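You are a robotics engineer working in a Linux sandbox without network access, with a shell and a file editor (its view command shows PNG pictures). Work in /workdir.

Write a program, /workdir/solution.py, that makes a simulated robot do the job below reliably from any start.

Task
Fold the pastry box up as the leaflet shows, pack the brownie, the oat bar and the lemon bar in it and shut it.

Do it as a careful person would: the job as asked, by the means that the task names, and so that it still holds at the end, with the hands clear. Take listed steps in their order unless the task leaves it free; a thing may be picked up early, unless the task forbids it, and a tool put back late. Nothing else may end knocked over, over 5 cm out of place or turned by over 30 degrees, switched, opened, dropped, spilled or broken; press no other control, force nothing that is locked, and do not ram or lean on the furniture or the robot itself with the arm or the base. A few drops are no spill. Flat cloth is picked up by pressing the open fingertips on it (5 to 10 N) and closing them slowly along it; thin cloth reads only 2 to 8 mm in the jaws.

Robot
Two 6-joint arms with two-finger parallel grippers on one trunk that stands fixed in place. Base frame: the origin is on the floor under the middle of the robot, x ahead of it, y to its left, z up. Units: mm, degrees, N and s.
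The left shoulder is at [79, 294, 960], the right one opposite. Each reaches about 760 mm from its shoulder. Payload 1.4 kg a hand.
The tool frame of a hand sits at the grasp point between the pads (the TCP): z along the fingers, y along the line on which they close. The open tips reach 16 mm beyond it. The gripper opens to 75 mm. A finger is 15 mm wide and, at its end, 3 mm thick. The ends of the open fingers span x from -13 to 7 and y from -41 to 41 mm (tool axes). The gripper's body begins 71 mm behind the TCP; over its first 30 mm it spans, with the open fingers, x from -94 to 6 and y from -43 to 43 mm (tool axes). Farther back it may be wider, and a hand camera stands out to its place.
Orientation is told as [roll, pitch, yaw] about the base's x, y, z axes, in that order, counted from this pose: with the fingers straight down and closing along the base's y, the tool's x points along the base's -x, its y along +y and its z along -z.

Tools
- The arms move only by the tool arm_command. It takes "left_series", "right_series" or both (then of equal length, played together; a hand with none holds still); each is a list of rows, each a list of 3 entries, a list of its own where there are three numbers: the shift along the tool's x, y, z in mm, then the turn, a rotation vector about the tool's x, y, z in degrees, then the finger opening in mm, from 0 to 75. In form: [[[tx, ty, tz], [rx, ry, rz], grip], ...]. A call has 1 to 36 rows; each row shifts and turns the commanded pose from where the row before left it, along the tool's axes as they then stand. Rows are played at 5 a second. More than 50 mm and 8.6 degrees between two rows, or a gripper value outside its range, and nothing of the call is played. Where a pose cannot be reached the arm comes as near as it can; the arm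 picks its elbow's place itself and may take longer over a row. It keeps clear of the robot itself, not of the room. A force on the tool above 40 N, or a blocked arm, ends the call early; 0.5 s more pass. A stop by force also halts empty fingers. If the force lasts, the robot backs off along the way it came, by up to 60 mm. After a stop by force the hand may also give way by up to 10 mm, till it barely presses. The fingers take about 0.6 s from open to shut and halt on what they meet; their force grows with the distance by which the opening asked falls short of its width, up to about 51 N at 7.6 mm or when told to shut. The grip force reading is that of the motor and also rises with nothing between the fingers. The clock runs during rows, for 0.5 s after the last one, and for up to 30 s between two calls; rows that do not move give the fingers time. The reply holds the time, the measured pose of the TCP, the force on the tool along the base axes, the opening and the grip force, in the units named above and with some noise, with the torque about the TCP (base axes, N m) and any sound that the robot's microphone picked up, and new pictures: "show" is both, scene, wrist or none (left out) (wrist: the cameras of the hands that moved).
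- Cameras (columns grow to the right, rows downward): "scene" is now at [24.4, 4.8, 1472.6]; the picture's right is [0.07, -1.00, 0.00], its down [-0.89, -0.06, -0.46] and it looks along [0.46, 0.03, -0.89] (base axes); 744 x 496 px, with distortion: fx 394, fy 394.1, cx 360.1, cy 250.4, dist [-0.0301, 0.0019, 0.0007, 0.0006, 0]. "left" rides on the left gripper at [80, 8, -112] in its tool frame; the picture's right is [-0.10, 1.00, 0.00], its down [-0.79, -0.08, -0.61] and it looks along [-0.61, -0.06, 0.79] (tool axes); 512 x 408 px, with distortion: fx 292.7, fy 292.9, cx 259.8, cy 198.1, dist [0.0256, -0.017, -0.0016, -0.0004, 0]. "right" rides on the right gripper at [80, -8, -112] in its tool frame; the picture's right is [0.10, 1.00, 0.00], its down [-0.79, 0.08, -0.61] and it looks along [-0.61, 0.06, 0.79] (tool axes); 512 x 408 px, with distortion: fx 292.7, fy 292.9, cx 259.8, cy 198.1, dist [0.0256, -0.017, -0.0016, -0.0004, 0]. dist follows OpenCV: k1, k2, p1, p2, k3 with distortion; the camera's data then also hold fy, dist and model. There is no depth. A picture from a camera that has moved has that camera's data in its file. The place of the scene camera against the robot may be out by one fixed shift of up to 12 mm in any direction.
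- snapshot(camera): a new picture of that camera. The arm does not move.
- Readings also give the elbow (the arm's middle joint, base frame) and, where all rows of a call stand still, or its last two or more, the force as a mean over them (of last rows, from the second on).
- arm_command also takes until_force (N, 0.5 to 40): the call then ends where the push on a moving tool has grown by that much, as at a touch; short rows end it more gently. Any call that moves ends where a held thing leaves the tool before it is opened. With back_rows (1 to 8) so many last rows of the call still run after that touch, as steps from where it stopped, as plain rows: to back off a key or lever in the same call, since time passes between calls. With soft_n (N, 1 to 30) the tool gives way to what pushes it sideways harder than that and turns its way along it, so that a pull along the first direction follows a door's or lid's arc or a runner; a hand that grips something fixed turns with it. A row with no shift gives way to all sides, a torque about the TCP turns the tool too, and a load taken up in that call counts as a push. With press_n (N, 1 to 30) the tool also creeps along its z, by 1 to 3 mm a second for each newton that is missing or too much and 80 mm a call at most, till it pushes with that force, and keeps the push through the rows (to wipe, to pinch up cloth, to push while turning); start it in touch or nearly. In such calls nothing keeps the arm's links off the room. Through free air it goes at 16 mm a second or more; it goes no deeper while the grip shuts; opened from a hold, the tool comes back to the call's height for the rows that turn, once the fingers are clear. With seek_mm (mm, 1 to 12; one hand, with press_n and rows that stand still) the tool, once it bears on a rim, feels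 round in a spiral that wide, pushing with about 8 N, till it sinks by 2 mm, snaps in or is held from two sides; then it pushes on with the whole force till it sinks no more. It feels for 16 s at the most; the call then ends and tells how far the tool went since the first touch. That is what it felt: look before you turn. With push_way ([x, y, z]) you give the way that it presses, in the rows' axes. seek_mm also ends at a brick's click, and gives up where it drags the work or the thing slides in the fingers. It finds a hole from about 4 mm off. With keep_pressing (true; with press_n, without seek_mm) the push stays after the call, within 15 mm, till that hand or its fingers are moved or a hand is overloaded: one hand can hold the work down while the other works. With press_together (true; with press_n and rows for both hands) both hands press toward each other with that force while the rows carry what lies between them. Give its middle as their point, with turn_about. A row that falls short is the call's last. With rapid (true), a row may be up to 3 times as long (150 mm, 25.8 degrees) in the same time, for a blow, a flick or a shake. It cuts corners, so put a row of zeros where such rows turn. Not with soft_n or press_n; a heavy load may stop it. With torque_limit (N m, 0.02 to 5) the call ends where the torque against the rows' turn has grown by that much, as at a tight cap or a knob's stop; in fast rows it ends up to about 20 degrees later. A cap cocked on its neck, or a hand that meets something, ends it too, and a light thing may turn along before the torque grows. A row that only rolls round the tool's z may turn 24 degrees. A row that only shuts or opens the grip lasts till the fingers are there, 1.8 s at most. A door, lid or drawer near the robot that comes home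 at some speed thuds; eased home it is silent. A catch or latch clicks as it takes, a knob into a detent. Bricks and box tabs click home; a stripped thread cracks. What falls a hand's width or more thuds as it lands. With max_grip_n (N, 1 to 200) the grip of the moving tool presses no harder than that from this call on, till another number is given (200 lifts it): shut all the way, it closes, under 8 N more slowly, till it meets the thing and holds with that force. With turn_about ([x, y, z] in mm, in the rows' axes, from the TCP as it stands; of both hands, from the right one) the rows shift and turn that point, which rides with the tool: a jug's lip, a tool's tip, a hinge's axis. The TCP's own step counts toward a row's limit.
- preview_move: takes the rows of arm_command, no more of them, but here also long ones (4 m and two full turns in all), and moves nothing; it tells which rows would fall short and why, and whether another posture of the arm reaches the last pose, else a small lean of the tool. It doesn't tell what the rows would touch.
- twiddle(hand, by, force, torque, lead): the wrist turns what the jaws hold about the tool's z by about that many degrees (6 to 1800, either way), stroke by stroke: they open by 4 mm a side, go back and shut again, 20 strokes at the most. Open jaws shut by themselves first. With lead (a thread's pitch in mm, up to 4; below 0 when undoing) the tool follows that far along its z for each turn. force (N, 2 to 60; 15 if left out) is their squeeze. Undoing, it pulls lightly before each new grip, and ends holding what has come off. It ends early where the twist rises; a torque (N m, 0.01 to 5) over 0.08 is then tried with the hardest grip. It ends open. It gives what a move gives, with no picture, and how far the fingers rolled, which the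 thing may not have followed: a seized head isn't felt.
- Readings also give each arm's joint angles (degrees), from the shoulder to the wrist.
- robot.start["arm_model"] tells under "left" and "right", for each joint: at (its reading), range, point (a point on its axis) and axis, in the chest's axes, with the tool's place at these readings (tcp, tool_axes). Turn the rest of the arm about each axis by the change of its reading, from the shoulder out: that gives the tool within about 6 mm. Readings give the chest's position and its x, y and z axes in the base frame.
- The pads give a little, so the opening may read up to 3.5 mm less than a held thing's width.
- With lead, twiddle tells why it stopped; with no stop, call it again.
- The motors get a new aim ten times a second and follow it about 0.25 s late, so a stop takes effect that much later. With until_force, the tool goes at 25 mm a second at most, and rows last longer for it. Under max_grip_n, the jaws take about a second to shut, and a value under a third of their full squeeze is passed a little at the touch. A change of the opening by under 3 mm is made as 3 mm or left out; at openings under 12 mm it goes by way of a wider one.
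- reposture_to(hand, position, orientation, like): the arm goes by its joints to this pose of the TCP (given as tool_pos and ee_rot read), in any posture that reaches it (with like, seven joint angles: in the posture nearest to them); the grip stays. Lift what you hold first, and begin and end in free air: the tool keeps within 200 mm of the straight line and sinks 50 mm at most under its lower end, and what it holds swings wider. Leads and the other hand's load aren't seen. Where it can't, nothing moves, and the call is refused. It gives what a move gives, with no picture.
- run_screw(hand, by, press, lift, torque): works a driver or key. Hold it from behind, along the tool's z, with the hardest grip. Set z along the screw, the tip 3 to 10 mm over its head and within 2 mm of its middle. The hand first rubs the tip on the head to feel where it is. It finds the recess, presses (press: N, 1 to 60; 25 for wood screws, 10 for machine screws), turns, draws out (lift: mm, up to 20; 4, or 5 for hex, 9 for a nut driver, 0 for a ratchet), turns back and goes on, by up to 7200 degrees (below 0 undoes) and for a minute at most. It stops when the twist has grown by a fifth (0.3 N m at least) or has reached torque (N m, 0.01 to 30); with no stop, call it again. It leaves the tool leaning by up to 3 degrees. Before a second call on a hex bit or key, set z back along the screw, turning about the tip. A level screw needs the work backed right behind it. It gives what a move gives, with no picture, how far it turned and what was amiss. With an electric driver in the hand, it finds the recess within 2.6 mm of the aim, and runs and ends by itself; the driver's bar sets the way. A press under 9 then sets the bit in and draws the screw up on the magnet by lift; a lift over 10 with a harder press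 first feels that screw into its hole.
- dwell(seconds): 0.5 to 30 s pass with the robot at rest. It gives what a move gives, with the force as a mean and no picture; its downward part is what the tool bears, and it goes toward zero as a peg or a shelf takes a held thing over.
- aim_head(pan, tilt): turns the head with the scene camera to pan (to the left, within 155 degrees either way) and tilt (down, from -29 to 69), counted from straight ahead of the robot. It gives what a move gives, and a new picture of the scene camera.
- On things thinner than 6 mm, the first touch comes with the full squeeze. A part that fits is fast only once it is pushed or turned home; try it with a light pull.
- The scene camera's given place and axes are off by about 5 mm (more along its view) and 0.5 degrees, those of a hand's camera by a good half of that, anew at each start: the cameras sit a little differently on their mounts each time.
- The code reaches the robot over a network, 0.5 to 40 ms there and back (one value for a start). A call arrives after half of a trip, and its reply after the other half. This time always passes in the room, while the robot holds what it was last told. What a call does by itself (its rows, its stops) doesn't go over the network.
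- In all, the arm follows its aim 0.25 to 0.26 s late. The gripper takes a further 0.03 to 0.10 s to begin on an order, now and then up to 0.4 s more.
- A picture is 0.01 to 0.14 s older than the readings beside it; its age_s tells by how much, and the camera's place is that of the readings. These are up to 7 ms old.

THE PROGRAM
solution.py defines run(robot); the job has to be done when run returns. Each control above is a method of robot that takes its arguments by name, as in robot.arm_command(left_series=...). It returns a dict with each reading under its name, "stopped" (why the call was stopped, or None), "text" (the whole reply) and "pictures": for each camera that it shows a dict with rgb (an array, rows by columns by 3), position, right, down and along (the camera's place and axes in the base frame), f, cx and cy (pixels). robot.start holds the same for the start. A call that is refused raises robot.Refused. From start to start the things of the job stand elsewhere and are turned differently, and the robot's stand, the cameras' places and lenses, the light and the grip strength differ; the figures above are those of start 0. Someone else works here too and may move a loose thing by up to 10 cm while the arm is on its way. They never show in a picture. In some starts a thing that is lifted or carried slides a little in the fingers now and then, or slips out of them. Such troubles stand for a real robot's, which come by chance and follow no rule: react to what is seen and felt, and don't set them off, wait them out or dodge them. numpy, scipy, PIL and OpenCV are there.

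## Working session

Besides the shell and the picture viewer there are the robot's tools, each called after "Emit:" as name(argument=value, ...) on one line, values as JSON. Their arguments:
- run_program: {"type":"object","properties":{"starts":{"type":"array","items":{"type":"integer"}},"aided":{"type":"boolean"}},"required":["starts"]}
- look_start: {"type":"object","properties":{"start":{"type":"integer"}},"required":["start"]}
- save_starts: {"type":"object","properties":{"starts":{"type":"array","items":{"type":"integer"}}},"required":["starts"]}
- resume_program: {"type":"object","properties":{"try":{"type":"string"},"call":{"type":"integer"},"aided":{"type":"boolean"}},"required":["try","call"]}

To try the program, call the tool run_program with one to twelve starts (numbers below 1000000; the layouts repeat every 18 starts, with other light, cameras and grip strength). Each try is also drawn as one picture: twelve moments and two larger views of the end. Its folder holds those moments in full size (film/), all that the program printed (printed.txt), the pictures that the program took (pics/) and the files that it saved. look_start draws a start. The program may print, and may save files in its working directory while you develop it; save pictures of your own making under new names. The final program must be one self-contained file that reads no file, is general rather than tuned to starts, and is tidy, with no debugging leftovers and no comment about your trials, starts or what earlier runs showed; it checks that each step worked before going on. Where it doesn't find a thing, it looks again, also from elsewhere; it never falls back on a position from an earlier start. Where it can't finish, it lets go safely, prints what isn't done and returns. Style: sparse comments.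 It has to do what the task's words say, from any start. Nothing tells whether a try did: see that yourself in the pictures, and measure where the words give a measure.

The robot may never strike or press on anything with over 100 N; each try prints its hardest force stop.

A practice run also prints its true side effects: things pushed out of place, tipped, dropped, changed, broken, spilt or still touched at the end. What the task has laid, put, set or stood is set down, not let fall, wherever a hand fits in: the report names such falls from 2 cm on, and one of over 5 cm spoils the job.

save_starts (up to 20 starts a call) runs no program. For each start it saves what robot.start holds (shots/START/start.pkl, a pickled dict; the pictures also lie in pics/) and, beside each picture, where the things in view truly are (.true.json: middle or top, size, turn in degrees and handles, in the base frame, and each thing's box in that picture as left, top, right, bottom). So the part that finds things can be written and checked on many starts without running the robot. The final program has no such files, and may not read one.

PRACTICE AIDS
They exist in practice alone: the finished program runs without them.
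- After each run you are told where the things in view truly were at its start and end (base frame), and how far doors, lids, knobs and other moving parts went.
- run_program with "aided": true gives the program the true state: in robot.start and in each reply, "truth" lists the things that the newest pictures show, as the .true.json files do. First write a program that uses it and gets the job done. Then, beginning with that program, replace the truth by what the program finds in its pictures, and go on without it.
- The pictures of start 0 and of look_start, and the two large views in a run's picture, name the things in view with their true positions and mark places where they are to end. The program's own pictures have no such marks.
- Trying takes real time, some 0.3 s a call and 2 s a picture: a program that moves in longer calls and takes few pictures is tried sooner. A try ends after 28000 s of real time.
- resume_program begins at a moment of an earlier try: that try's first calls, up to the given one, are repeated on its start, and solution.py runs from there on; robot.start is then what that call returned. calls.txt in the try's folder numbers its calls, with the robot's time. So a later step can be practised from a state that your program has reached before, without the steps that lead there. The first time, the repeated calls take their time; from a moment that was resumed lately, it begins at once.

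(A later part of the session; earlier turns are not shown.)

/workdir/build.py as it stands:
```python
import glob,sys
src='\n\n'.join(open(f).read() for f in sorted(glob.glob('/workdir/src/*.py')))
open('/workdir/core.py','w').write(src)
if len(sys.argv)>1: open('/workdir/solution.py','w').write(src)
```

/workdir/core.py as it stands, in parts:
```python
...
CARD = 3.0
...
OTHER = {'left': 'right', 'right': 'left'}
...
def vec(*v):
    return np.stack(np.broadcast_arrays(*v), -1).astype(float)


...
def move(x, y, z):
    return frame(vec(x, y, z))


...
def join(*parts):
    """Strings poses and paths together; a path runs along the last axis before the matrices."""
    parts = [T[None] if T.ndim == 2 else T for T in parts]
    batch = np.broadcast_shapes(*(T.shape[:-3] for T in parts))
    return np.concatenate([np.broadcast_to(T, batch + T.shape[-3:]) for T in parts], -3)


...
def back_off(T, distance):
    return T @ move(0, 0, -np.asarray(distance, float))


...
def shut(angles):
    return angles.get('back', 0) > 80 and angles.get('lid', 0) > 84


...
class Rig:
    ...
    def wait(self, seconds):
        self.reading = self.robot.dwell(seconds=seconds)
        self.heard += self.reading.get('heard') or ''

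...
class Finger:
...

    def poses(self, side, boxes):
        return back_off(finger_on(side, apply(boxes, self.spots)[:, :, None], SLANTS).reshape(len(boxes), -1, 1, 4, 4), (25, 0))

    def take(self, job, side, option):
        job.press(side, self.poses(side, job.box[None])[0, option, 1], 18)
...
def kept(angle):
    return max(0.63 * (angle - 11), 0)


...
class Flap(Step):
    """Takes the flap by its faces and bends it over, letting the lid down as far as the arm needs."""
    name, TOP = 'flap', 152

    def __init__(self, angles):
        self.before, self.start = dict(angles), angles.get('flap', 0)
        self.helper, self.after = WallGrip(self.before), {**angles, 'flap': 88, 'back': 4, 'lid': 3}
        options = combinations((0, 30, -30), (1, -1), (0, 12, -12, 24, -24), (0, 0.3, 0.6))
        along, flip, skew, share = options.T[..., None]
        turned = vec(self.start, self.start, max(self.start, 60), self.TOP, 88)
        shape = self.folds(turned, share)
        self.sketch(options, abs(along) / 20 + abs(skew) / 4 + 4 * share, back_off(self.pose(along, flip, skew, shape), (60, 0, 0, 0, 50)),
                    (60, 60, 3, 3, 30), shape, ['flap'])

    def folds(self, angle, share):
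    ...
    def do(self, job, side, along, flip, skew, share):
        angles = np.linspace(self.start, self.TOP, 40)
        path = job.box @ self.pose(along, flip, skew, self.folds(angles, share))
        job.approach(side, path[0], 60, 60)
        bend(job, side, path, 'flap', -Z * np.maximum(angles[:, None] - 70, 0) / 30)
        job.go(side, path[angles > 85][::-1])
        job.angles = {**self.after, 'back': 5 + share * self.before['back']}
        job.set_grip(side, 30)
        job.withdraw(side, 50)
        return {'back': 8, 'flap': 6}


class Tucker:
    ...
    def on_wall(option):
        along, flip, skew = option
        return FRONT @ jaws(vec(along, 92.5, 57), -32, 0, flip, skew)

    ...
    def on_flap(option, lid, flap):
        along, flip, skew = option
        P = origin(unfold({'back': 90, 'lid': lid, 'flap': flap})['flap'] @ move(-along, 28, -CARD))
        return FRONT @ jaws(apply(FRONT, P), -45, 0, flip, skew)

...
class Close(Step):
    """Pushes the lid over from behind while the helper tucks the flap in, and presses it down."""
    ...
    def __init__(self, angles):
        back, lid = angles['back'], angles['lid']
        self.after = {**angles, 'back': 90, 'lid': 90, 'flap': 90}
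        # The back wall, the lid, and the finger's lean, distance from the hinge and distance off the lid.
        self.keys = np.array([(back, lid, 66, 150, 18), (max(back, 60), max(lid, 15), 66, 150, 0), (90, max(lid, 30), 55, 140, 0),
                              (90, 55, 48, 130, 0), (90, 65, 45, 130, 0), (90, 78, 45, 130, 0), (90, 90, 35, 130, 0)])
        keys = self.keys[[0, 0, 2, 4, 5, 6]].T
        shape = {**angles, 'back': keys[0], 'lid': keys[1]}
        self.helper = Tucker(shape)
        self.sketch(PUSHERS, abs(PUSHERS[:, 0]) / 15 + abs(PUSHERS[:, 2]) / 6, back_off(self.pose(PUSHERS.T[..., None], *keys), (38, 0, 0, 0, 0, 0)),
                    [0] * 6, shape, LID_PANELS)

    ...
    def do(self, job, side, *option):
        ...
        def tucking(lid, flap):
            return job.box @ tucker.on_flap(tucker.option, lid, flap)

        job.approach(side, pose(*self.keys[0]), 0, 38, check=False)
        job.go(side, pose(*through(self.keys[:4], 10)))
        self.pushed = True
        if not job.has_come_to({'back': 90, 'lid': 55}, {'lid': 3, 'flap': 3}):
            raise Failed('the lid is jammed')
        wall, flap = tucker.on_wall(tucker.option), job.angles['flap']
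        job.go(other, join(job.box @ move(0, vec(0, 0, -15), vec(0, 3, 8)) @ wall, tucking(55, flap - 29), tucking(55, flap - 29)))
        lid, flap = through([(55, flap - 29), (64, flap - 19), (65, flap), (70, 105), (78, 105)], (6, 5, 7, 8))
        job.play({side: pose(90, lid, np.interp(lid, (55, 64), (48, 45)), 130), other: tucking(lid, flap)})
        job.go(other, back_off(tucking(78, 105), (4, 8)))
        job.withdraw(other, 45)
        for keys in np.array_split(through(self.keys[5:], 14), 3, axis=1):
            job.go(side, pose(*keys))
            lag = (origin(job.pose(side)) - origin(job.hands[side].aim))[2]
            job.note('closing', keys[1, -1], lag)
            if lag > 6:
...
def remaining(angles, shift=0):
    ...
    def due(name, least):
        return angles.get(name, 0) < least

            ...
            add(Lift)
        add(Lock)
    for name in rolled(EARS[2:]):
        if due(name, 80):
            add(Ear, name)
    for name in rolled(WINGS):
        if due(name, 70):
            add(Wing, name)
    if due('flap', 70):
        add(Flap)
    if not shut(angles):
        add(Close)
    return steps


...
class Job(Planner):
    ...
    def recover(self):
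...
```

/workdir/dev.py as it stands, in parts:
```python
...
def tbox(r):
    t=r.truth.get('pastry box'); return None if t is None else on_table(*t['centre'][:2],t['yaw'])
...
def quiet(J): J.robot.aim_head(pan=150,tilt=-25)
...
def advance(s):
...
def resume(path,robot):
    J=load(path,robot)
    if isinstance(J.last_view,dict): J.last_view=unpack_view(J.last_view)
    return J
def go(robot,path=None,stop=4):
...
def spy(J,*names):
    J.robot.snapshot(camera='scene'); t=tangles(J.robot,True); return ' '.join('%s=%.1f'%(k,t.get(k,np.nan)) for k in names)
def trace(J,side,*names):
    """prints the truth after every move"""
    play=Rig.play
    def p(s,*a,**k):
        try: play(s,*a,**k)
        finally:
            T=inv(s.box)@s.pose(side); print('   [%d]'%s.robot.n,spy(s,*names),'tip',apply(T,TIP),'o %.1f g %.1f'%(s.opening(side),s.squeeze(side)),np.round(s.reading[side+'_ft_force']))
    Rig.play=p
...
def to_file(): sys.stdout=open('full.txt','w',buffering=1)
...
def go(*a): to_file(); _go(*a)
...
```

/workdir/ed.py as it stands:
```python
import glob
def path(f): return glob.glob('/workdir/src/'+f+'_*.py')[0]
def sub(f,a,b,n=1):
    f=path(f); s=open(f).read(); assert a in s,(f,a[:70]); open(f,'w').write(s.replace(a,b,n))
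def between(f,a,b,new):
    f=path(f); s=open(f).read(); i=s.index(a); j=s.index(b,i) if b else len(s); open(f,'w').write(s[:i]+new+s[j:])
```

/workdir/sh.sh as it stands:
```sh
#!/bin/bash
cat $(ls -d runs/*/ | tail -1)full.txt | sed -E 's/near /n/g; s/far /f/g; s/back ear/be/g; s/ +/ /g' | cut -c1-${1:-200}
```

```bash
cd /workdir && cat src/j_tray.py
```

```text
# ---------------------------------------------------------------- folding the tray
# Card springs back: a crease keeps about 0.63 of what it was bent beyond its first 11 degrees.

def kept(angle):
    return max(0.63 * (angle - 11), 0)


def on_panel(along, angle, r, n=0):
    """In a crease's frame: the point r out on its panel and n over it."""
    return vec(along, r * cosd(angle) - n * sind(angle), r * sind(angle) + n * cosd(angle))


WIDTH = {'far side': 55.3, 'near side': 55.3, 'inner': 53.5}
SPAN = {'far side': 60, 'near side': 60, 'inner': 20}


class Pinch(Step):
    """Takes a lying panel between crease and edge and rolls it up as far as the grip lasts."""

    def __init__(self, angles, name):
        self.name, self.start, self.crease = name, angles.get(name, 0), hinge(angles, name)
        self.after, self.root = {**angles, name: 36}, np.interp(self.start, (8, 18), (1, -2))
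        self.above = 30 + 40 * sind(self.start)
        options = combinations(np.linspace(-SPAN[name], SPAN[name], 5), (1, -1), (40, 48, 58))
        along, flip, top = options.T[..., None]
        lean = top * (0, 0, 0.5, 1)
        self.sketch(options, abs(along) / 20 + (58 - top) / 2, back_off(self.pose(along, flip, lean, 62), (self.above, 0, 0, 0)), 62,
                    {**angles, name: self.start + lean}, with_children([name]))

    def pose(self, along, flip, lean, opening):
        return self.crease @ jaws(on_panel(along, lean, self.root, CARD / 2), lean - np.degrees(2.7 / opening), opening, flip)

    def do(self, job, side, along, flip, top):
        width, press = WIDTH[self.name] * cosd(self.start) - self.root, -22 * Z

        def pose(lean, opening=width):
            return job.box @ self.pose(along, flip, lean, opening)

        job.approach(side, pose(0, width + 7), width + 7, self.above)
        job.go(side, pose(0, width + 7), force=ramp(press, 5, 2))
        job.go(side, pose(0, width + vec(4, 0, 0, 0, 0, 0)), width - 7, press, max_grip_n=14)
        if self.start > 8 and job.squeeze(side) < 8:
            job.go(side, pose(0, np.full(6, width - 4)), width - 16, press)
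        if self.start + top < 61:  # it takes a second pinch, which starts best from a low panel
            top = max(min(top, 11 + (68 - top) / 0.63 - self.start), 8)
        lean, top, rate = 0, round(min(top, 78 - self.start)), 0.25 if self.start < 10 else 0.5
        yields = self.start > 20 and job.squeeze(side) < 2.5
        while lean < top and job.squeeze(side) > 2.5:
            leans = np.arange(lean, min(top, lean + 4) + 0.01, rate)[1:] if lean else np.arange(1.0, 8)
            job.go(side, pose(leans), force=press, point=TIP + (inner_tip(width, flip) - TIP) * np.minimum(leans / 3, 1)[:, None])
            lean = leans[-1]
        held = job.squeeze(side) > 2.5
        job.note('pinched', lean, held, job.opening(side))
        job.angles[self.name] = max(self.start, 33 * yields, kept(self.start + lean - (0 if held else 4)))
        if held:
            job.wait(4)
            leans = np.arange(lean, 0.45 * lean, -3)
            job.go(side, pose(leans), force=press, point=inner_tip(width, flip))
            lean = leans[-1]
        job.go(side, up(vec(0, 3, 3, 3, 3)) @ pose(lean), [job.hands[side].grip] * 2 + [width + 10])
        job.withdraw(side, 35)
        return {} if yields else {self.name: 2 if held else 4}


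def squeeze_pose(crease, along, flip, opening, height=CARD / 2):
    return crease @ jaws(vec(along, -1.5, height), 0, opening, flip)


def squeeze_up(job, side, name, along, flip):
    """Shuts the jaws on a propped panel, which stands it upright between them."""
    crease = job.box @ hinge(job.angles, name)
    wide = min(71, WIDTH[name] * cosd(job.angles[name]) + 9)
    job.approach(side, squeeze_pose(crease, along, flip, wide), wide + 3, 30 + 35 * sind(job.angles[name]))
    job.go(side, squeeze_pose(crease, along, flip, wide), force=ramp(-18 * Z, 4), point=inner_tip(wide, flip))
    openings = np.r_[np.linspace(wide, 3, int(wide / 3.2) + 2), 3, 3]
    press = -Z * np.interp(openings, (20, 35), (10, 18))[:, None]
    job.go(side, squeeze_pose(crease, along, flip, openings), openings, press, inner_tip(openings, flip), max_grip_n=30)
    job.note('squeezed', job.opening(side))
    if 7 < job.opening(side) < 32:
        job.set_grip(side, 0, 4, max_grip_n=200)
    if job.opening(side) > 9:
        job.angles[name] = 22
        raise Failed(f'the {name} did not stand up')
    job.angles[name] = kept(90)


def bend(job, side, path, name, force=None):
    """Clamps a panel, takes it along the path and holds it there: a crease needs some seconds to take its set."""
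    job.go(side, path[0], [0] * 4, max_grip_n=200)
    job.note('clamped', job.opening(side))
    if not 0.8 < job.opening(side) < 7:
        raise Failed(f'missed the {name}')
    job.busy[side] = path
    job.go(side, path, force=force)
    job.wait(8)
    job.note('turned', job.opening(side))
    if job.opening(side) < 0.8:
        raise Failed(f'the {name} slipped out')


class Fold(Step):
    """Takes a propped side by its faces and bends it well past upright."""
    TOP = 152

    def __init__(self, angles, name):
        self.name, self.crease = name, hinge(angles, name)
        self.after = {**angles, **dict.fromkeys(with_children([name]), -14), name: 85}  # the ears end up bent outward
        options = combinations(np.linspace(-60, 60, 5), (1, -1), (0, -12, 12, -24, 24, -36, 36))
        along, flip, skew = options.T[..., None]
        poses = join(back_off(squeeze_pose(self.crease, along, flip, vec(64, 64, 3)), (50, 0, 0)),
                     back_off(self.pose(along, flip, skew, vec(88, 120, self.TOP)), vec(54 / cosd(skew[:, 0]), 0, 0)))
        self.sketch(options, abs(along) / 20 + abs(skew) / 4, poses, (64, 64, 3, 30, 3, 3),
                    {**angles, name: vec(35, 35, 90, 88, 120, self.TOP)}, with_children([name]))

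    def pose(self, along, flip, skew, angle):
        return self.crease @ turn(X, angle) @ by_faces(along, 15, -90, flip, skew)

    def do(self, job, side, along, flip, skew):
        def pose(angle):
            return up(np.interp(angle, (90, 130), (0, 4))) @ job.box @ self.pose(along, flip, skew, angle)

        squeeze_up(job, side, self.name, along, flip)
        job.wait(3)
        # The jaws would lift the blank if they slid up the loaded card, so they open for the higher grip.
        openings, heights = through([(3, 1.5), (48, 1.5), (48, 15), (6, 15)], (6, 3, 9))
        job.go(side, squeeze_pose(job.box @ self.crease, along, flip, openings, heights), openings, max_grip_n=200)
        job.go(side, job.box @ self.pose(along, flip, skew * np.linspace(0, 1, 7), 90), 6)
        bend(job, side, pose(np.linspace(90, self.TOP, 16)), self.name)
        job.go(side, pose(np.linspace(self.TOP, 88, 12)))
        job.angles = self.after
        job.set_grip(side, 30)
        job.withdraw(side, 54 / cosd(skew))
        return {self.name: 2}


def outward(name):
    """Along a flap's crease, +1 or -1: toward an ear's top or a wing's front end."""
    return np.sign(PANELS[name].outline[:, 0].mean())


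class Ear(Step):
    """Takes an ear by its faces from above and turns it in, in two strokes if the wrist can't do it in one."""

    def __init__(self, angles, name):
        self.name, self.before, self.side = name, dict(angles), PANELS[name].parent
        self.start, self.after = angles.get(name, 0), {**angles, name: 88}
        self.helper = Finger(angles, (0, -50, 50), (30, -20, 70, -65, 125, -125, 185, 240))
        options = combinations((1, -1), (0, 12, -12, 24, -24), (152, 147) if self.start > 20 else (152, 147, 110, 90, 70), (0, 14))
        options = options[(options[:, 0] == outward(name)) | (options[:, 1] < 20)]  # else the finger's back meets the side
        flip, skew, top, lead = options.T[..., None]
        turned = self.start + lead + (top - self.start - lead) * (0, 0, 0.3, 0.65, 1)
        self.sketch(options, abs(skew) / 4 + (152 - top) / 4 + 6 * (top < 130) + lead / 3,
                    back_off(self.pose(flip, skew, self.folds(turned)), (30, 0, 0, 0, 0)), (34, 34, 3, 3, 3), self.folds(turned), [name, self.side])

    def folds(self, angle):
        """A loose side leans out meanwhile, so that the ear clears the base."""
        lean = self.before[self.side]
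        return {**self.before, self.name: angle, self.side: np.interp(angle - self.start, (0, 20), (lean, lean if locked(self.before) else min(lean, 83)))}

    def pose(self, flip, skew, shape):
        s = outward(self.name)
        return unfold(shape)[self.name] @ by_faces(40.5 * s, 45, 90 + 90 * s, flip, skew)

    def do(self, job, side, flip, skew, top, lead):
        angles = np.linspace(self.start + lead, top, int((top - self.start) / 6) + 2)
        path = job.box @ self.pose(flip, skew, self.folds(angles))
        job.approach(side, path[0], 36)
        bend(job, side, path, self.name)
        reached = top - 15 * (job.opening(side) > 3.2)
        rest = {**self.before, self.name: max(kept(reached), self.start), self.side: np.clip(self.before[self.side] + 4, 88, 90)}
        back = path[angles > kept(top) - 2][::-1]
        job.go(side, job.within_reach(side, join(back, line(back[-1], job.box @ self.pose(flip, skew, rest), 2, 2))))
        job.angles = {**rest, self.side: max(self.before[self.side], rest[self.side] - 3)}
        job.set_grip(side, 24)
        job.withdraw(side, 32)
        return {self.name: 2} if locked(rest) else {self.name: 2, self.side: 2}


class Lift(Step):
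    """Takes the propped inner wall by its faces and raises the front wall with it."""
    name = 'front wall'

    def __init__(self, angles):
        self.helper, self.after = Finger(angles, (0, -45, 45), (50, 70, 25, 0)), {**angles, 'front': 41, 'top': 0, 'inner': 32}
        options = combinations((0, 20, -20), (1, -1), (0, 14, -14, 28, -28))
        along, flip, skew = options.T[..., None]
        poses = join(back_off(squeeze_pose(hinge({}, 'inner'), along, flip, vec(60, 60)), (50, 0)),
                     back_off(self.pose(along, flip, skew, vec(0, 90, 45)), (0, 0, 35)))
        shape = {**angles, 'front': vec(0, 0, 0, 90, 45), 'top': vec(0, 0, 45, 0, 10), 'inner': vec(35, 35, 45, 0, 35)}
        self.sketch(options, abs(along) / 10 + abs(skew) / 4, poses, (60, 60, 3, 3, 40), shape, FRONT_PANELS)

    def pose(self, along, flip, skew, angle, r=35):
        return unfold({'front': angle, 'top': (90 - angle) / 2, 'inner': (90 - angle) / 2})['inner'] @ by_faces(along, r, -90, flip, skew)

    def do(self, job, side, along, flip, skew):
        def pose(angle):
            return job.box @ self.pose(along, flip, skew, angle)

        squeeze_up(job, side, 'inner', along, flip)
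        job.go(side, job.box @ self.pose(along, flip, skew * vec(0, 0, 0.2, 0.5, 0.8, 1), 0, vec(3, 8, 15, 22, 29, 35)), 6)
        angles = np.linspace(0, 90, 21)
        pull = 2.5 * vec(0, sind(angles), cosd(angles)) * np.minimum(angles / 20, 1)[:, None]
        bend(job, side, pose(angles), 'inner wall', pull @ job.box[:3, :3].T)
        job.go(side, pose(np.linspace(90, 45, 9)))
        job.angles = self.after
        job.set_grip(side, 40)
        job.withdraw(side, 35)
        return {'front': 8}


class Lock(Step):
    """Turns the inner wall over the ears with open jaws and presses its tabs home with the palm."""
    name, bearing = 'inner wall', vec(0, -93, 0)
    PALM = vec(-94, 0, -64)
    # The inner fingertip's distance from the base's middle and its height, then lean, opening, share of the skew and rows.
    SWEEP = np.array([(190, 78, 0, 45, 0, 0), (100, 88, 0, 45, 0, 11), (80, 86, -12, 58, 0, 5), (66, 78, -25, 58, 0, 5),
                      (60, 66, -25, 48, 0, 5), (58, 56, -18, 43, 0, 5), (57, 49, -12.4, 42, 0, 5), (60, 38, -9, 38.5, 0.23, 7),
                      (66, 30, -3.6, 32, 0.64, 7), (72, 26, 0, 26, 1, 7)])

    def __init__(self, angles):
        self.helper = Finger(angles, (0, -45, 45), (50, 70, 25, 125))
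        self.after = {**angles, **dict.fromkeys(FRONT_PANELS + SIDES, 90), 'grips': 3}
        options = combinations((45, 60, 72), (1, -1), (22, 18))
        along, flip, skew = options.T[..., None]
        shape = {**angles, 'front': vec(41, 41, 90, 90), 'top': vec(0, 0, 20, 80), 'inner': vec(32, 32, 60, 95)}
        self.sketch(options, (along - 45) / 8 + (22 - skew), self.pose(along, flip, skew, *self.SWEEP[[0, 0, 3, 9], :5].T),
                    (45, 45, 58, 26), shape, FRONT_PANELS)

    def pose(self, along, flip, skew, y, z, lean, opening, share):
        return FRONT @ jaws(vec(along * flip, y, z - 2.1 * (22 - skew) * share), lean, opening, flip, skew * share)

    def do(self, job, side, along, flip, skew):
        keys = through(self.SWEEP[:, :5], self.SWEEP[1:, 5].astype(int))
        path = job.box @ self.pose(along, flip, skew, *keys)
        job.fly(side, path[0], 45)
        job.make_sure(side)
        job.busy[side] = None
        job.go(side, path, keys[3], ramp(job.box[:3, :3] @ vec(0, 1.5, -2), 12, len(path) - 12))
        job.angles.update(front=51, top=31, inner=70)
        job.heard = ''

        def press(*keys):
            force, opening = through(keys, 8)
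            width = np.maximum(opening, 9.5)
            job.go(side, job.box @ self.pose(along, flip, skew, 98.3 - width, 24, 0, width, 1), opening, -force[:, None] * Z, self.PALM)
            job.note('pressed', keys[-1], job.opening(side), job.heard)

        press((0, 26), (12, 26))
        self.helper.leave(job, OTHER[side])
        force, opening = 12, 26
        for attempt in range(7):
            try:
                press((force, opening), (20, opening / 2 + 3), (20, 6))
                force, opening = min(28 + attempt, 33), 19 if attempt % 3 == 0 else 14
                press((20, 6), (force, opening), (force, opening))
            except Stopped:
                force, opening = 5, job.opening(side)
            if job.heard.count('click') >= 2:
                job.angles = self.after
                break
        press((force, opening), (0, opening), (0, 24 if locked(job.angles) else 45))
        job.go(side, up(vec(5, 15, 30, 45)) @ job.hands[side].aim)
        del job.busy[side]
        return {} if locked(job.angles) else {'front': 15}


class Seat(Step):
    """Presses the front wall's top home with a fingertip: its tabs creep out a little at each grip."""
    name, bearing = 'front wall', vec(0, -93, 0)

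    def __init__(self, angles):
        self.after = {**angles, 'grips': 0}
        options = combinations((0, 30, -30), (90, -90, 55, -55, 125, -125), (0, 12, -12, 24, -24))
        along, yaw, lean = options.T[..., None]
        self.sketch(options, abs(along) / 15 + abs(abs(yaw) - 90) / 10 + abs(lean) / 4, back_off(self.pose(along, yaw, lean), (25, 0)),
                    (0, 0), dict(angles), FRONT_PANELS)

    def pose(self, along, yaw, lean):
        return move(along, -92, 58.5) @ attitude(yaw, 0, lean) @ frame(-TIP)

    def do(self, job, side, *option):
        T = job.box @ self.pose(*option)
        job.approach(side, T, 0, 25)
        job.go(side, T, force=ramp(-28 * Z, 8, 10))
        sunk, aimed = (origin(T)[2] - origin(pose)[2] for pose in (job.pose(side), job.hands[side].aim))
        job.note('seated', sunk, aimed)
        job.go(side, T, force=ramp(-28 * Z, 5)[::-1] + 5 * Z)
        job.withdraw(side, 25)
        if sunk > 0.55 * aimed + 4:
            raise Failed('missed the top of the front wall')
        job.angles = self.after
        return {}
```

```bash
cd /workdir && cat > e1.py <<'E'
from ed import *
sub('k','''    """Takes the flap by its faces and bends it over, letting the lid down as far as the arm needs."""
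    name, TOP = 'flap', 152
''','''    """Takes the flap by its faces and bends it over, letting the lid down as far as the arm needs.

    It is left springy: its push against the front wall is what keeps the lid shut.
    """
    name, TOP = 'flap', 115
''')
sub('k',"{**angles, 'flap': 88, 'back': 4, 'lid': 3}","{**angles, 'flap': kept(self.TOP), 'back': 4, 'lid': 3}")
sub('k',"max(self.start, 60), self.TOP, 88)","max(self.start, 60), self.TOP, kept(self.TOP))")
sub('k',"angles = np.linspace(self.start, self.TOP, 40)","angles = np.linspace(self.start, self.TOP, 32)")
sub('k',"path[angles > 85][::-1]","path[angles > kept(self.TOP) - 3][::-1]")
sub('k',"due('flap', 70)","due('flap', 45)")
sub('k',"""job.go(other, join(job.box @ move(0, vec(0, 0, -15), vec(0, 3, 8)) @ wall, tucking(55, flap - 29), tucking(55, flap - 29)))""",
"""job.go(other, job.box @ join(move(0, vec(0, 0, -15), vec(0, 3, 8)) @ wall, tucker.round_to_flap(tucker.option, flap)))""")
sub('k',"""    def poses(self, side, boxes):
        option = self.options.T[..., None]
        return boxes[:, None, None] @ join(back_off(self.on_wall(option), (25, 0, 0)), back_off(self.on_flap(option, vec(65, 78, 78), vec(89, 105, 105)), (0, 0, 50)))
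""","""    def round_to_flap(self, option, flap):
        return move(0, vec(-32, -12, 0, 0), vec(-8, 0, 0, 0)) @ self.on_flap(option, 55, flap - 29)

    def poses(self, side, boxes):
        option = self.options.T[..., None]
        return boxes[:, None, None] @ join(back_off(self.on_wall(option), (25, 0, 0)), self.on_flap(option, vec(65), vec(46)),
                                           back_off(self.on_flap(option, 78, vec(105, 105)), (0, 50)))
""")
sub('k',"(65, flap), (70, 105), (78, 105)], (6, 5, 7, 8))","(65, flap), (70, 105), (78, 105)], (6, 5, 11, 8))")
sub('k',"self.after = {**angles, 'back': 90, 'lid': 90, 'flap': 90}","self.after = {**angles, 'back': 90, 'lid': 90, 'flap': 85}")
E
python3 e1.py && python3 build.py && grep -n "flap" src/*.py | grep -v "^src/k_lid" | cut -c1-220
cat > solution.py <<'E'
import sys; sys.path.insert(0,'/workdir')
from dev import *
def run(robot):
    to_file()
    J=resume('094_start33/ck0605',robot); J.cakes={}
    names='back','lid','flap','near wing','far wing','top','inner'
    w0=Rig.wait
    def w(s,t):
        w0(s,t)
        if t==3: print('waited',spy(s,*names),s.reading['left_ft_force']); trace(s,'left',*names)
    Rig.wait=w
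    J.missing=lambda:[]
    for i in range(5):
        try:
            if not J.advance(): break
        except Failed as e: print('failed',e); J.setbacks+=1; J.recover()
    w0(J,20); print(spy(J,*names))
    quiet(J)
E
sed -i 's/    J.missing=lambda:\[\]/    core.Job.missing=lambda s:[]/' solution.py
```

```text
src/c_box.py:36:        'flap': Panel('lid', (0, 182.1), 0, mirrored([(82.8, 0), (71.2, 47.6)]))}
src/c_box.py:70:LID_PANELS = ('back', 'lid', 'flap', *WINGS)
src/c_box.py:120:                ('flap', 0, 334, 80, 334), (end + ' side', 91.3, -85, 91.3, 85), (end + ' wing', 86.8, 165, 86.8, 325),
src/h_cakes.py:56:    """Places for a cake in the tray, clear of the lid's wings and flap, and their costs: corners are best."""
src/j_tray.py:137:    """Along a flap's crease, +1 or -1: toward an ear's top or a wing's front end."""
```

Emit:
resume_program(try="094_start33", call=605, aided=true)

```text
start 33: the program ran to its end; ended at 1585 s after 87 calls; force stops 1, the hardest at 43 N; side effects: none; picture: runs/102_start33/film.png
truly, at the start (base frame, mm): pastry box middle [378.0, -87.0, 741.0], turned 9.0 degrees; brownie middle [605.0, -350.0, 752.0], turned 143.0 degrees; pastry box inside top [378.0, -85.0, 743.0], turned 9.0 degrees; oat bar middle [506.0, -350.0, 751.0], turned 73.0 degrees; lemon bar middle [573.0, -503.0, 750.0], turned -17.0 degrees; pastry box left back ear middle [242.0, 17.0, 741.0], turned to 0.0 degrees (shut 90.0, open 0.0); pastry box left side middle [261.0, -105.0, 741.0], turned to -0.0 degrees (shut 90.0, open 0.0); pastry box back wall middle [360.0, 36.0, 741.0], turned to -0.0 degrees (shut 90.0, open 0.0); pastry box left front ear middle [279.0, -226.0, 741.0], turned to -0.0 degrees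 (shut 90.0, open 0.0); pastry box inner wall middle [406.0, -270.0, 741.0], turned to -0.0 degrees (shut 90.0, open 0.0); pastry box wall top middle [402.0, -240.0, 741.0], turned to -0.0 degrees (shut 90.0, open 0.0); pastry box front wall middle [397.0, -210.0, 741.0], turned to -0.0 degrees (shut 90.0, open 0.0); pastry box left lid wing middle [234.0, 141.0, 741.0], turned to 0.0 degrees (shut 90.0, open 0.0); pastry box lid middle [342.0, 154.0, 741.0], turned to 0.0 degrees (shut 90.0, open 0.0); pastry box right back ear middle [478.0, 52.0, 741.0], turned to 0.0 degrees (shut 90.0, open 0.0); pastry box right side middle [496.0, -69.0, 741.0], turned to 0.0 degrees (shut 90.0, open 0.0)
truly, at the end (base frame, mm): pastry box middle [423.0, -57.0, 741.0], turned -7.0 degrees; brownie middle [605.0, -350.0, 752.0], turned 143.0 degrees; pastry box inside top [423.0, -55.0, 743.0], turned -7.0 degrees; oat bar middle [497.0, -477.0, 751.0], turned 30.0 degrees; lemon bar middle [573.0, -503.0, 750.0], turned -17.0 degrees; pastry box wall top middle [412.0, -150.0, 797.0], turned to 84.5 degrees (shut 90.0, open 0.0); pastry box front wall middle [412.0, -153.0, 769.0], turned to 89.5 degrees (shut 90.0, open 0.0); pastry box inner wall middle [412.0, -146.0, 770.0], turned to 94.7 degrees (shut 90.0, open 0.0); pastry box right side middle [514.0, -68.0, 769.0], turned to 89.0 degrees (shut 90.0, open 0.0); pastry box lid middle [435.0, 48.0, 874.0], turned to 52.8 degrees (shut 90.0, open 0.0); pastry box lid flap middle [430.0, 2.0, 969.0], turned to 55.7 degrees (shut 90.0, open 0.0); pastry box left back ear middle [371.0, 45.0, 770.0], turned to 86.6 degrees (shut 90.0, open 0.0); pastry box right lid wing middle [521.0, 16.0, 871.0], turned to 84.5 degrees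 (shut 90.0, open 0.0); pastry box back wall middle [436.0, 56.0, 763.0], turned to 52.6 degrees (shut 90.0, open 0.0); pastry box right back ear middle [496.0, 30.0, 770.0], turned to 87.0 degrees (shut 90.0, open 0.0); box leaflet middle [770.0, -58.0, 873.0], turned -79.0 degrees
truly, parts that move: pastry box left back ear turns from 90 (shut) to 0 (open) degrees: 0 at the start, -29.1 to 145.9 on the way, 86.6 at the end; pastry box left side turns from 90 (shut) to 0 (open) degrees: -0 at the start, -0 to 148.4 on the way, 89 at the end; pastry box back wall turns from 90 (shut) to 0 (open) degrees: -0 at the start, -2.9 to 90.5 on the way, 52.6 at the end; pastry box left front ear turns from 90 (shut) to 0 (open) degrees: -0 at the start, -28.7 to 151.7 on the way, 89.6 at the end; pastry box inner wall turns from 90 (shut) to 0 (open) degrees: -0 at the start, -0 to 135.1 on the way, 94.7 at the end; pastry box wall top turns from 90 (shut) to 0 (open) degrees: -0 at the start, -2.7 to 85.8 on the way, 84.5 at the end; pastry box front wall turns from 90 (shut) to 0 (open) degrees: -0 at the start, -0.2 to 90.6 on the way, 89.5 at the end; pastry box left lid wing turns from 90 (shut) to 0 (open) degrees: 0 at the start, 0 to 153.6 on the way, 88.7 at the end
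```

```bash
cd /workdir && ./sh.sh 200
```

```text
[605] Flap flap left [ 0. -1. -24. 0.] 25.0
[609] wall 8.7
[613] clamped 2.1
[615] turned 2.1
[626] observe (422.5 -64.9 0 y-10.4) 626/671 back 5>-1 (0) flap 66>63 (63) err [-3.5 0.1 -0.4]
 off: {'top': '90/79', 'inner': '90/100'}
[626] Raise back wall left [ 0. -1. -12.] 17.7
[630] wall 8.5
[642] observe (421.9 -66.2 0 y-10.3) 402/612 back 37>37 (3) lid 8>10 (8) err [-4.1 -0.2 -0.3]
 off: {'top': '90/77', 'inner': '90/102', 'back': '37/3'}
[642] Seat front wall right [ 0. 90. 0.] 25.0
[647] seated 3.2 18.9
[652] observe (421.9 -67.0 0 y-10.5) 630/679 back 37>35 (39) lid 10>11 (8) err [-4.1 -1. -0.5]
[652] Close lid left [ 0. -1. -12.] 24.4
[660] hold on 0.4 0.1 {lid=55.3 flap=62.7} 281 303
[665] closing 81.4 0.5
[666] closing 85.7 2.8
[667] closing 90.0 6.9
[672] observe (422.5 -58.8 0 y-9.0) 455/673 back 35>52 (51) lid 11>50 (52) flap 63>62 (54) err [-4.5 0.2 -0. ]
failed the lid did not stay
[673] observe (422.8 -57.9 0 y-9.3) 478/572 back 52>54 (51) lid 50>48 (52) err [-4.2 1.1 -0.3]
[673] Close lid left [ 0. -1. 0.] 24.1
[681] hold on 4.9 0.4 {lid=55.0 flap=62.5} 120 382
failed the lid is jammed
[689] observe (418.7 -57.0 0 y-6.8) 430/480 back 54>53 (53) lid 48>52 (53) flap 62>61 (56) nwing 89>85 (89) fwing 84>80 (88) err [-4.3 0. 0.2]
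back=52.6 lid=52.8 flap=55.7 nwing=88.7 fwing=nan top=84.5 inner=94.7
```

```bash
cd /workdir && cat > solution.py <<'E'
import sys; sys.path.insert(0,'/workdir')
from dev import *
def run(robot):
    to_file()
    J=resume('094_start33/ck0605',robot); J.cakes={}
    names='back','lid','flap','near wing','far wing','top','inner'
    core.Job.missing=lambda s:[]
    d0=Close.do
    def do(s,job,side,*o):
        trace(job,core.OTHER[side],*names); return d0(s,job,side,*o)
    Close.do=do
    for i in range(4):
        try:
            if not J.advance(): break
        except Failed as e: print('failed',e)
    J.wait(20); print(spy(J,*names))
    quiet(J)
E
ls runs/102_start33/pics | tail -12
```

```text
733_scene.json
733_scene.png
735_scene.json
735_scene.png
741_scene.json
741_scene.png
749_scene.json
749_scene.png
751_scene.json
751_scene.png
752_scene.json
752_scene.png
```

Emit:
resume_program(try="094_start33", call=605, aided=true)

```text
start 33: the program ran to its end; ended at 1551 s after 83 calls; force stops 0; side effects: none; picture: runs/103_start33/film.png
truly, at the start (base frame, mm): pastry box middle [378.0, -87.0, 741.0], turned 9.0 degrees; brownie middle [605.0, -350.0, 752.0], turned 143.0 degrees; pastry box inside top [378.0, -85.0, 743.0], turned 9.0 degrees; oat bar middle [506.0, -350.0, 751.0], turned 73.0 degrees; lemon bar middle [573.0, -503.0, 750.0], turned -17.0 degrees; pastry box left back ear middle [242.0, 17.0, 741.0], turned to 0.0 degrees (shut 90.0, open 0.0); pastry box left side middle [261.0, -105.0, 741.0], turned to -0.0 degrees (shut 90.0, open 0.0); pastry box back wall middle [360.0, 36.0, 741.0], turned to -0.0 degrees (shut 90.0, open 0.0); pastry box left front ear middle [279.0, -226.0, 741.0],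 turned to -0.0 degrees (shut 90.0, open 0.0); pastry box inner wall middle [406.0, -270.0, 741.0], turned to -0.0 degrees (shut 90.0, open 0.0); pastry box wall top middle [402.0, -240.0, 741.0], turned to -0.0 degrees (shut 90.0, open 0.0); pastry box front wall middle [397.0, -210.0, 741.0], turned to -0.0 degrees (shut 90.0, open 0.0); pastry box left lid wing middle [234.0, 141.0, 741.0], turned to 0.0 degrees (shut 90.0, open 0.0); pastry box lid middle [342.0, 154.0, 741.0], turned to 0.0 degrees (shut 90.0, open 0.0); pastry box right back ear middle [478.0, 52.0, 741.0], turned to 0.0 degrees (shut 90.0, open 0.0); pastry box right side middle [496.0, -69.0, 741.0], turned to 0.0 degrees (shut 90.0, open 0.0)
truly, at the end (base frame, mm): pastry box middle [428.0, -59.0, 741.0], turned -8.0 degrees; brownie middle [605.0, -350.0, 752.0], turned 143.0 degrees; pastry box inside top [428.0, -58.0, 743.0], turned -8.0 degrees; oat bar middle [497.0, -477.0, 751.0], turned 30.0 degrees; lemon bar middle [573.0, -503.0, 750.0], turned -17.0 degrees; pastry box wall top middle [414.0, -152.0, 797.0], turned to 85.9 degrees (shut 90.0, open 0.0); pastry box front wall middle [414.0, -155.0, 769.0], turned to 89.5 degrees (shut 90.0, open 0.0); pastry box inner wall middle [415.0, -148.0, 770.0], turned to 93.3 degrees (shut 90.0, open 0.0); pastry box right side middle [519.0, -73.0, 769.0], turned to 89.1 degrees (shut 90.0, open 0.0); pastry box right lid wing middle [527.0, 15.0, 872.0], turned to 87.9 degrees (shut 90.0, open 0.0); pastry box lid middle [444.0, 49.0, 874.0], turned to 52.0 degrees (shut 90.0, open 0.0); pastry box lid flap middle [438.0, 7.0, 971.0], turned to 54.1 degrees (shut 90.0, open 0.0); pastry box right back ear middle [504.0, 25.0,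 769.0], turned to 87.0 degrees (shut 90.0, open 0.0); pastry box left back ear middle [380.0, 44.0, 769.0], turned to 86.6 degrees (shut 90.0, open 0.0); pastry box back wall middle [444.0, 53.0, 763.0], turned to 51.4 degrees (shut 90.0, open 0.0); box leaflet middle [770.0, -58.0, 873.0], turned -79.0 degrees
truly, parts that move: pastry box left back ear turns from 90 (shut) to 0 (open) degrees: 0 at the start, 0 to 90 on the way, 86.6 at the end; pastry box left side turns from 90 (shut) to 0 (open) degrees: -0 at the start, -0 to 89.1 on the way, 89.1 at the end; pastry box back wall turns from 90 (shut) to 0 (open) degrees: -0 at the start, -0 to 90.5 on the way, 51.4 at the end; pastry box left front ear turns from 90 (shut) to 0 (open) degrees: -0 at the start, -0 to 89.6 on the way, 89.6 at the end; pastry box inner wall turns from 90 (shut) to 0 (open) degrees: -0 at the start, -0 to 101.8 on the way, 93.3 at the end; pastry box wall top turns from 90 (shut) to 0 (open) degrees: -0 at the start, -0 to 87.1 on the way, 85.9 at the end; pastry box front wall turns from 90 (shut) to 0 (open) degrees: -0 at the start, -0 to 90 on the way, 89.5 at the end; pastry box left lid wing turns from 90 (shut) to 0 (open) degrees: 0 at the start, 0 to 91.3 on the way, 91.2 at the end
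```

```bash
cd /workdir && ./sh.sh 200 | tail -32; ls runs/103_start33/pics | tail -32 | tr '\n' ' '; cat mont.py
```

```text
[613] clamped 2.1
[615] turned 2.1
[626] observe (422.4 -64.8 0 y-10.5) 631/673 back 5>-1 (0) flap 66>64 (63) err [-3.6 0.2 -0.5]
 off: {'top': '90/79', 'inner': '90/100'}
[626] Raise back wall left [ 0. -1. -12.] 17.7
[630] wall 8.5
[642] observe (422.7 -66.3 0 y-10.3) 386/607 back 37>36 (39) lid 8>11 (8) err [-4.3 -0.3 -0.3]
 off: {'top': '90/77', 'inner': '90/102'}
[642] Seat front wall right [ 0. 90. 0.] 25.0
[647] seated 3.6 18.9
[652] observe (422.5 -66.3 0 y-10.1) 618/675 back 36>38 (39) lid 11>8 (8) err [-4.5 -0.3 -0.1]
[652] Close lid left [ 0. -1. -12.] 24.4
 [657] back=nan lid=8.2 flap=62.8 nwing=91.2 fwing=87.7 top=85.9 inner=93.3 tip [ 30.8 -94.4 58.4] o 0.0 g 40.6 [-2. -0. 6.]
 [659] back=38.6 lid=8.2 flap=62.8 nwing=91.2 fwing=87.7 top=85.9 inner=93.3 tip [ 30.8 -94.3 58.4] o 0.0 g 40.7 [-1. -1. 6.]
 [661] back=90.4 lid=54.3 flap=62.8 nwing=91.2 fwing=nan top=85.9 inner=93.3 tip [ 30.8 -94.3 58.4] o 0.0 g 40.8 [-1. 0. 6.]
[663] hold on 0.2 0.1 {lid=55.2 flap=63.0} 282 305
 [664] back=90.4 lid=54.3 flap=62.8 nwing=91.2 fwing=nan top=85.9 inner=93.3 tip [ 30.2 -81.2 167.5] o 0.0 g 40.4 [-1. 0. -1.]
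 [666] back=90.4 lid=79.9 flap=69.1 nwing=91.2 fwing=nan top=85.9 inner=93.3 tip [ 31.6 -83.8 69.2] o 0.0 g 41.5 [ 1. -0. 1.]
 [668] back=90.4 lid=79.9 flap=67.6 nwing=91.2 fwing=nan top=85.9 inner=93.3 tip [ 30.8 -90.2 72.7] o 0.0 g 40.6 [ 0. 1. -2.]
 [670] back=90.4 lid=80.0 flap=67.6 nwing=91.2 fwing=nan top=85.9 inner=93.3 tip [ 30.9 -121.1 104.7] o 0.0 g 40.8 [ 3. -0. -1.]
 [672] back=90.4 lid=82.7 flap=62.9 nwing=91.2 fwing=nan top=85.9 inner=93.3 tip [ 31.1 -121.2 105.1] o 0.0 g 40.2 [ 1. -0. -0.]
[673] closing 81.4 0.3
 [674] back=90.4 lid=85.6 flap=45.5 nwing=91.2 fwing=nan top=85.9 inner=93.3 tip [ 31.1 -121.2 105.1] o 0.0 g 40.4 [ 1. 0. -1.]
[675] closing 85.7 2.1
 [676] back=90.5 lid=86.6 flap=35.3 nwing=91.2 fwing=nan top=85.9 inner=93.3 tip [ 31. -121.3 105.2] o 0.0 g 40.8 [ 1. -0. -0.]
[677] closing 90.0 7.4
 [678] back=85.5 lid=72.1 flap=54.0 nwing=91.2 fwing=nan top=85.9 inner=93.3 tip [ 31. -121.4 105.2] o 0.0 g 40.7 [ 2. 0. -1.]
 [680] back=84.5 lid=66.5 flap=54.0 nwing=91.2 fwing=nan top=85.9 inner=93.3 tip [ 31. -121.4 105.2] o 0.0 g 40.6 [ 1. -0. -0.]
 [683] back=51.4 lid=52.0 flap=54.1 nwing=91.2 fwing=nan top=85.9 inner=93.3 tip [ 31.2 -121.3 105.3] o 0.0 g 40.5 [ 1. 0. -0.]
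[685] observe (423.9 -59.2 0 y-8.7) 448/666 back 38>52 (51) lid 8>50 (52) flap 64>68 (54) err [-4.1 -0.2 -0.7]
failed the lid did not stay
back=51.4 lid=52.0 flap=54.1 nwing=91.2 fwing=nan top=85.9 inner=93.3
723_scene.json 723_scene.png 724_scene.json 724_scene.png 726_scene.json 726_scene.png 728_scene.json 728_scene.png 730_scene.json 730_scene.png 732_scene.json 732_scene.png 734_scene.json 734_scene.png 736_scene.json 736_scene.png 738_scene.json 738_scene.png 740_scene.json 740_scene.png 742_scene.json 742_scene.png 743_left.json 743_left.png 745_scene.json 745_scene.png 746_scene.json 746_scene.png 748_scene.json 748_scene.png 749_scene.json 749_scene.png import sys,cv2,numpy as np
# usage: mont.py out cols scale files...   (hand pictures are turned upright with prefix r:)
out,cols,sc=sys.argv[1],int(sys.argv[2]),float(sys.argv[3]); ims=[]
for f in sys.argv[4:]:
    r=f.startswith('r:'); f=f[2:] if r else f
    im=cv2.imread(f)
    if r: im=im[::-1,::-1].copy()
    im=cv2.resize(im,None,fx=sc,fy=sc,interpolation=cv2.INTER_CUBIC if sc>1 else cv2.INTER_AREA)
    cv2.putText(im,f.split('/')[-1][:-4],(4,14),0,0.45,(0,255,255),1); ims.append(im)
H=max(i.shape[0] for i in ims);W=max(i.shape[1] for i in ims);n=-(-len(ims)//cols)
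M=np.zeros((H*n,W*cols,3),np.uint8)
for k,i in enumerate(ims): M[k//cols*H:k//cols*H+i.shape[0],k%cols*W:k%cols*W+i.shape[1]]=i
cv2.imwrite(out,M)
```

```bash
cd /workdir && python3 - <<'E'
import cv2,numpy as np
ims=[]
for n in (728,730,732,734,738,740):
    im=cv2.imread(f'runs/103_start33/pics/{n}_scene.png'); ims.append(im)
cv2.imwrite('v/a.png',np.vstack([np.hstack([cv2.resize(i[130:330,300:560],None,fx=2,fy=2,interpolation=cv2.INTER_CUBIC) for i in ims[k:k+3]]) for k in (0,3)]))
E
```

```text
(no output)
```

View /workdir/v/a.png

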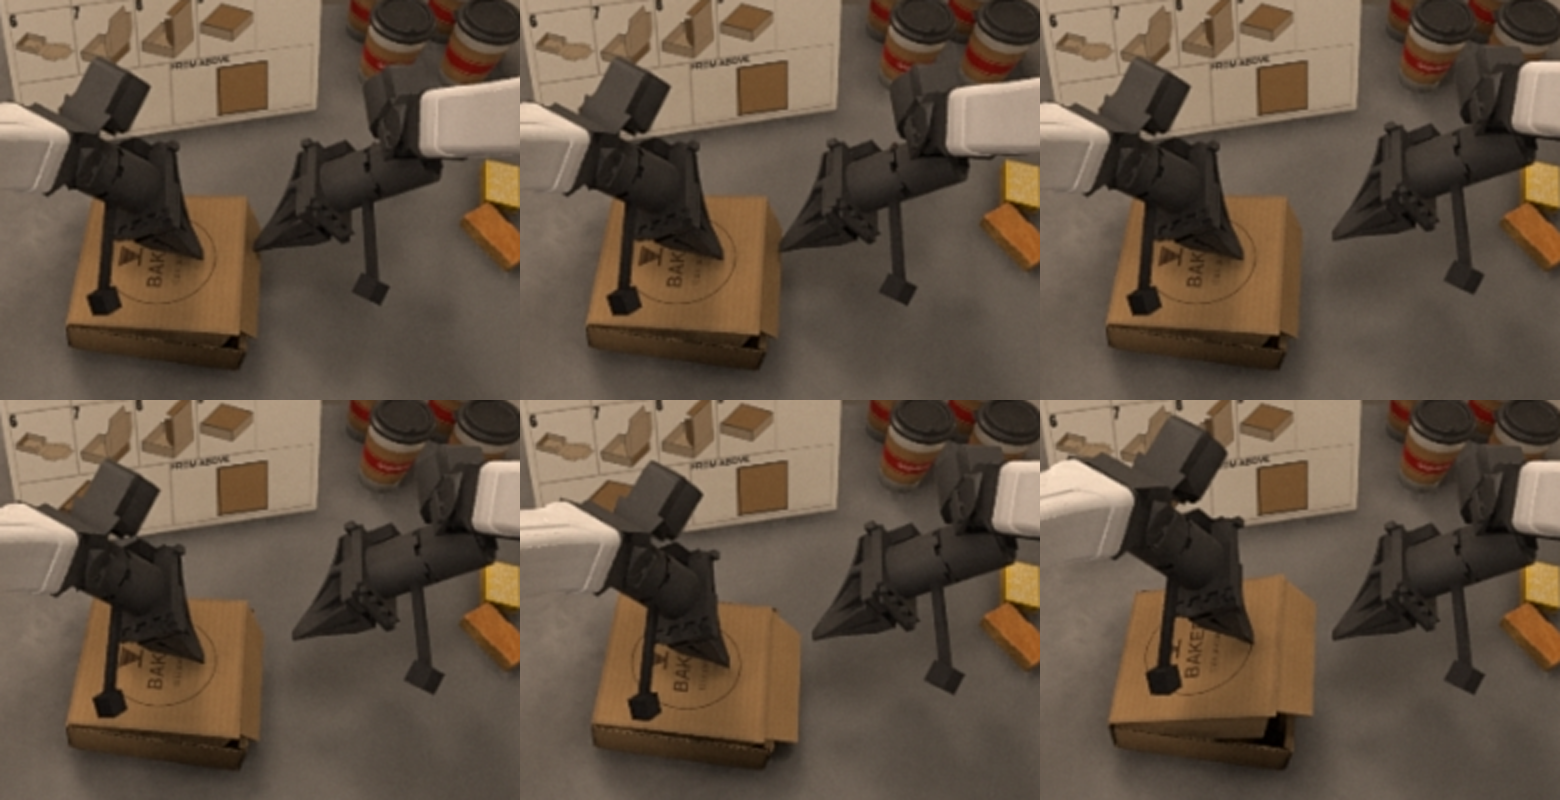

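```bash
cd /workdir && cat > e1.py <<'E'
from ed import *
sub('k',"name, TOP = 'flap', 115","name, TOP = 'flap', 134")
sub('k',"angles = np.linspace(self.start, self.TOP, 32)","angles = np.linspace(self.start, self.TOP, 36)")
sub('k',"due('flap', 45)","due('flap', 60)")
sub('k',"move(-along, 28, -CARD))","move(-along, np.interp(lid, (70, 78), (35, 28)), -CARD))")
sub('k',"(65, flap), (70, 105), (78, 105)], (6, 5, 11, 8))","(65, flap), (68, 105), (78, 105)], (6, 5, 10, 10))")
E
python3 e1.py && python3 build.py
cat > solution.py <<'E'
import sys; sys.path.insert(0,'/workdir')
from dev import *
def run(robot):
    to_file()
    J=resume('094_start33/ck0605',robot)
    names='back','lid','flap','near wing','far wing','top','inner'
    d0=Close.do
    def do(s,job,side,*o):
        trace(job,core.OTHER[side],*names)
        p=Rig.play
        def play(s,paths,*a,**k):
            if len(paths)==2 and len(paths[side])>20:
                for i in range(0,len(paths[side]),4): p(s,{h:w[i:i+4] for h,w in paths.items()}); print('      box',tbox(s.robot)[:2,3])
            else: p(s,paths,*a,**k)
        Rig.play=play
        return d0(s,job,side,*o)
    Close.do=do
    for i in range(7):
        try:
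            if not J.advance(): break
        except Failed as e: print('failed',e)
    J.wait(20); print(spy(J,*names))
    quiet(J)
E
```

```text
(no output)
```

Emit:
resume_program(try="094_start33", call=605, aided=true)

```text
start 33: the program ran to its end; ended at 1678 s after 135 calls; force stops 0; side effects: none; picture: runs/104_start33/film.png
truly, at the start (base frame, mm): pastry box middle [378.0, -87.0, 741.0], turned 9.0 degrees; brownie middle [605.0, -350.0, 752.0], turned 143.0 degrees; pastry box inside top [378.0, -85.0, 743.0], turned 9.0 degrees; oat bar middle [506.0, -350.0, 751.0], turned 73.0 degrees; lemon bar middle [573.0, -503.0, 750.0], turned -17.0 degrees; pastry box left back ear middle [242.0, 17.0, 741.0], turned to 0.0 degrees (shut 90.0, open 0.0); pastry box left side middle [261.0, -105.0, 741.0], turned to -0.0 degrees (shut 90.0, open 0.0); pastry box back wall middle [360.0, 36.0, 741.0], turned to -0.0 degrees (shut 90.0, open 0.0); pastry box left front ear middle [279.0, -226.0, 741.0], turned to -0.0 degrees (shut 90.0, open 0.0); pastry box inner wall middle [406.0, -270.0, 741.0], turned to -0.0 degrees (shut 90.0, open 0.0); pastry box wall top middle [402.0, -240.0, 741.0], turned to -0.0 degrees (shut 90.0, open 0.0); pastry box front wall middle [397.0, -210.0, 741.0], turned to -0.0 degrees (shut 90.0, open 0.0); pastry box left lid wing middle [234.0, 141.0, 741.0], turned to 0.0 degrees (shut 90.0, open 0.0); pastry box lid middle [342.0, 154.0, 741.0], turned to 0.0 degrees (shut 90.0, open 0.0); pastry box right back ear middle [478.0, 52.0, 741.0], turned to 0.0 degrees (shut 90.0, open 0.0); pastry box right side middle [496.0, -69.0, 741.0], turned to 0.0 degrees (shut 90.0, open 0.0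)
truly, at the end (base frame, mm): pastry box wall top middle [409.0, -158.0, 797.0], turned to 84.2 degrees (shut 90.0, open 0.0); pastry box front wall middle [409.0, -162.0, 769.0], turned to 89.5 degrees (shut 90.0, open 0.0); pastry box inner wall middle [410.0, -155.0, 770.0], turned to 95.0 degrees (shut 90.0, open 0.0); pastry box lid flap middle [411.0, -151.0, 767.0], turned to 86.9 degrees (shut 90.0, open 0.0); pastry box lid middle [427.0, -60.0, 793.0], turned to 93.1 degrees (shut 90.0, open 0.0); pastry box right side middle [516.0, -82.0, 769.0], turned to 89.5 degrees (shut 90.0, open 0.0); pastry box right lid wing middle [513.0, -79.0, 771.0], turned to 88.1 degrees (shut 90.0, open 0.0); pastry box back wall middle [443.0, 29.0, 769.0], turned to 88.9 degrees (shut 90.0, open 0.0); box leaflet middle [770.0, -58.0, 873.0], turned -79.0 degrees; lid middle [781.0, -385.0, 856.0], turned -90.0 degrees; takeaway cup middle [780.0, -385.0, 796.0], turned -90.0 degrees
truly, parts that move: pastry box left back ear turns from 90 (shut) to 0 (open) degrees: 0 at the start, 0 to 90 on the way, 90 at the end; pastry box left side turns from 90 (shut) to 0 (open) degrees: -0 at the start, -0 to 89.5 on the way, 89.5 at the end; pastry box back wall turns from 90 (shut) to 0 (open) degrees: -0 at the start, -0 to 90.4 on the way, 88.9 at the end; pastry box left front ear turns from 90 (shut) to 0 (open) degrees: -0 at the start, -0 to 89.6 on the way, 89.6 at the end; pastry box inner wall turns from 90 (shut) to 0 (open) degrees: -0 at the start, -0 to 101.6 on the way, 95 at the end; pastry box wall top turns from 90 (shut) to 0 (open) degrees: -0 at the start, -0 to 85.5 on the way, 84.2 at the end; pastry box front wall turns from 90 (shut) to 0 (open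) degrees: -0 at the start, -0 to 90.1 on the way, 89.5 at the end; pastry box left lid wing turns from 90 (shut) to 0 (open) degrees: 0 at the start, 0 to 91.3 on the way, 91.2 at the end
```

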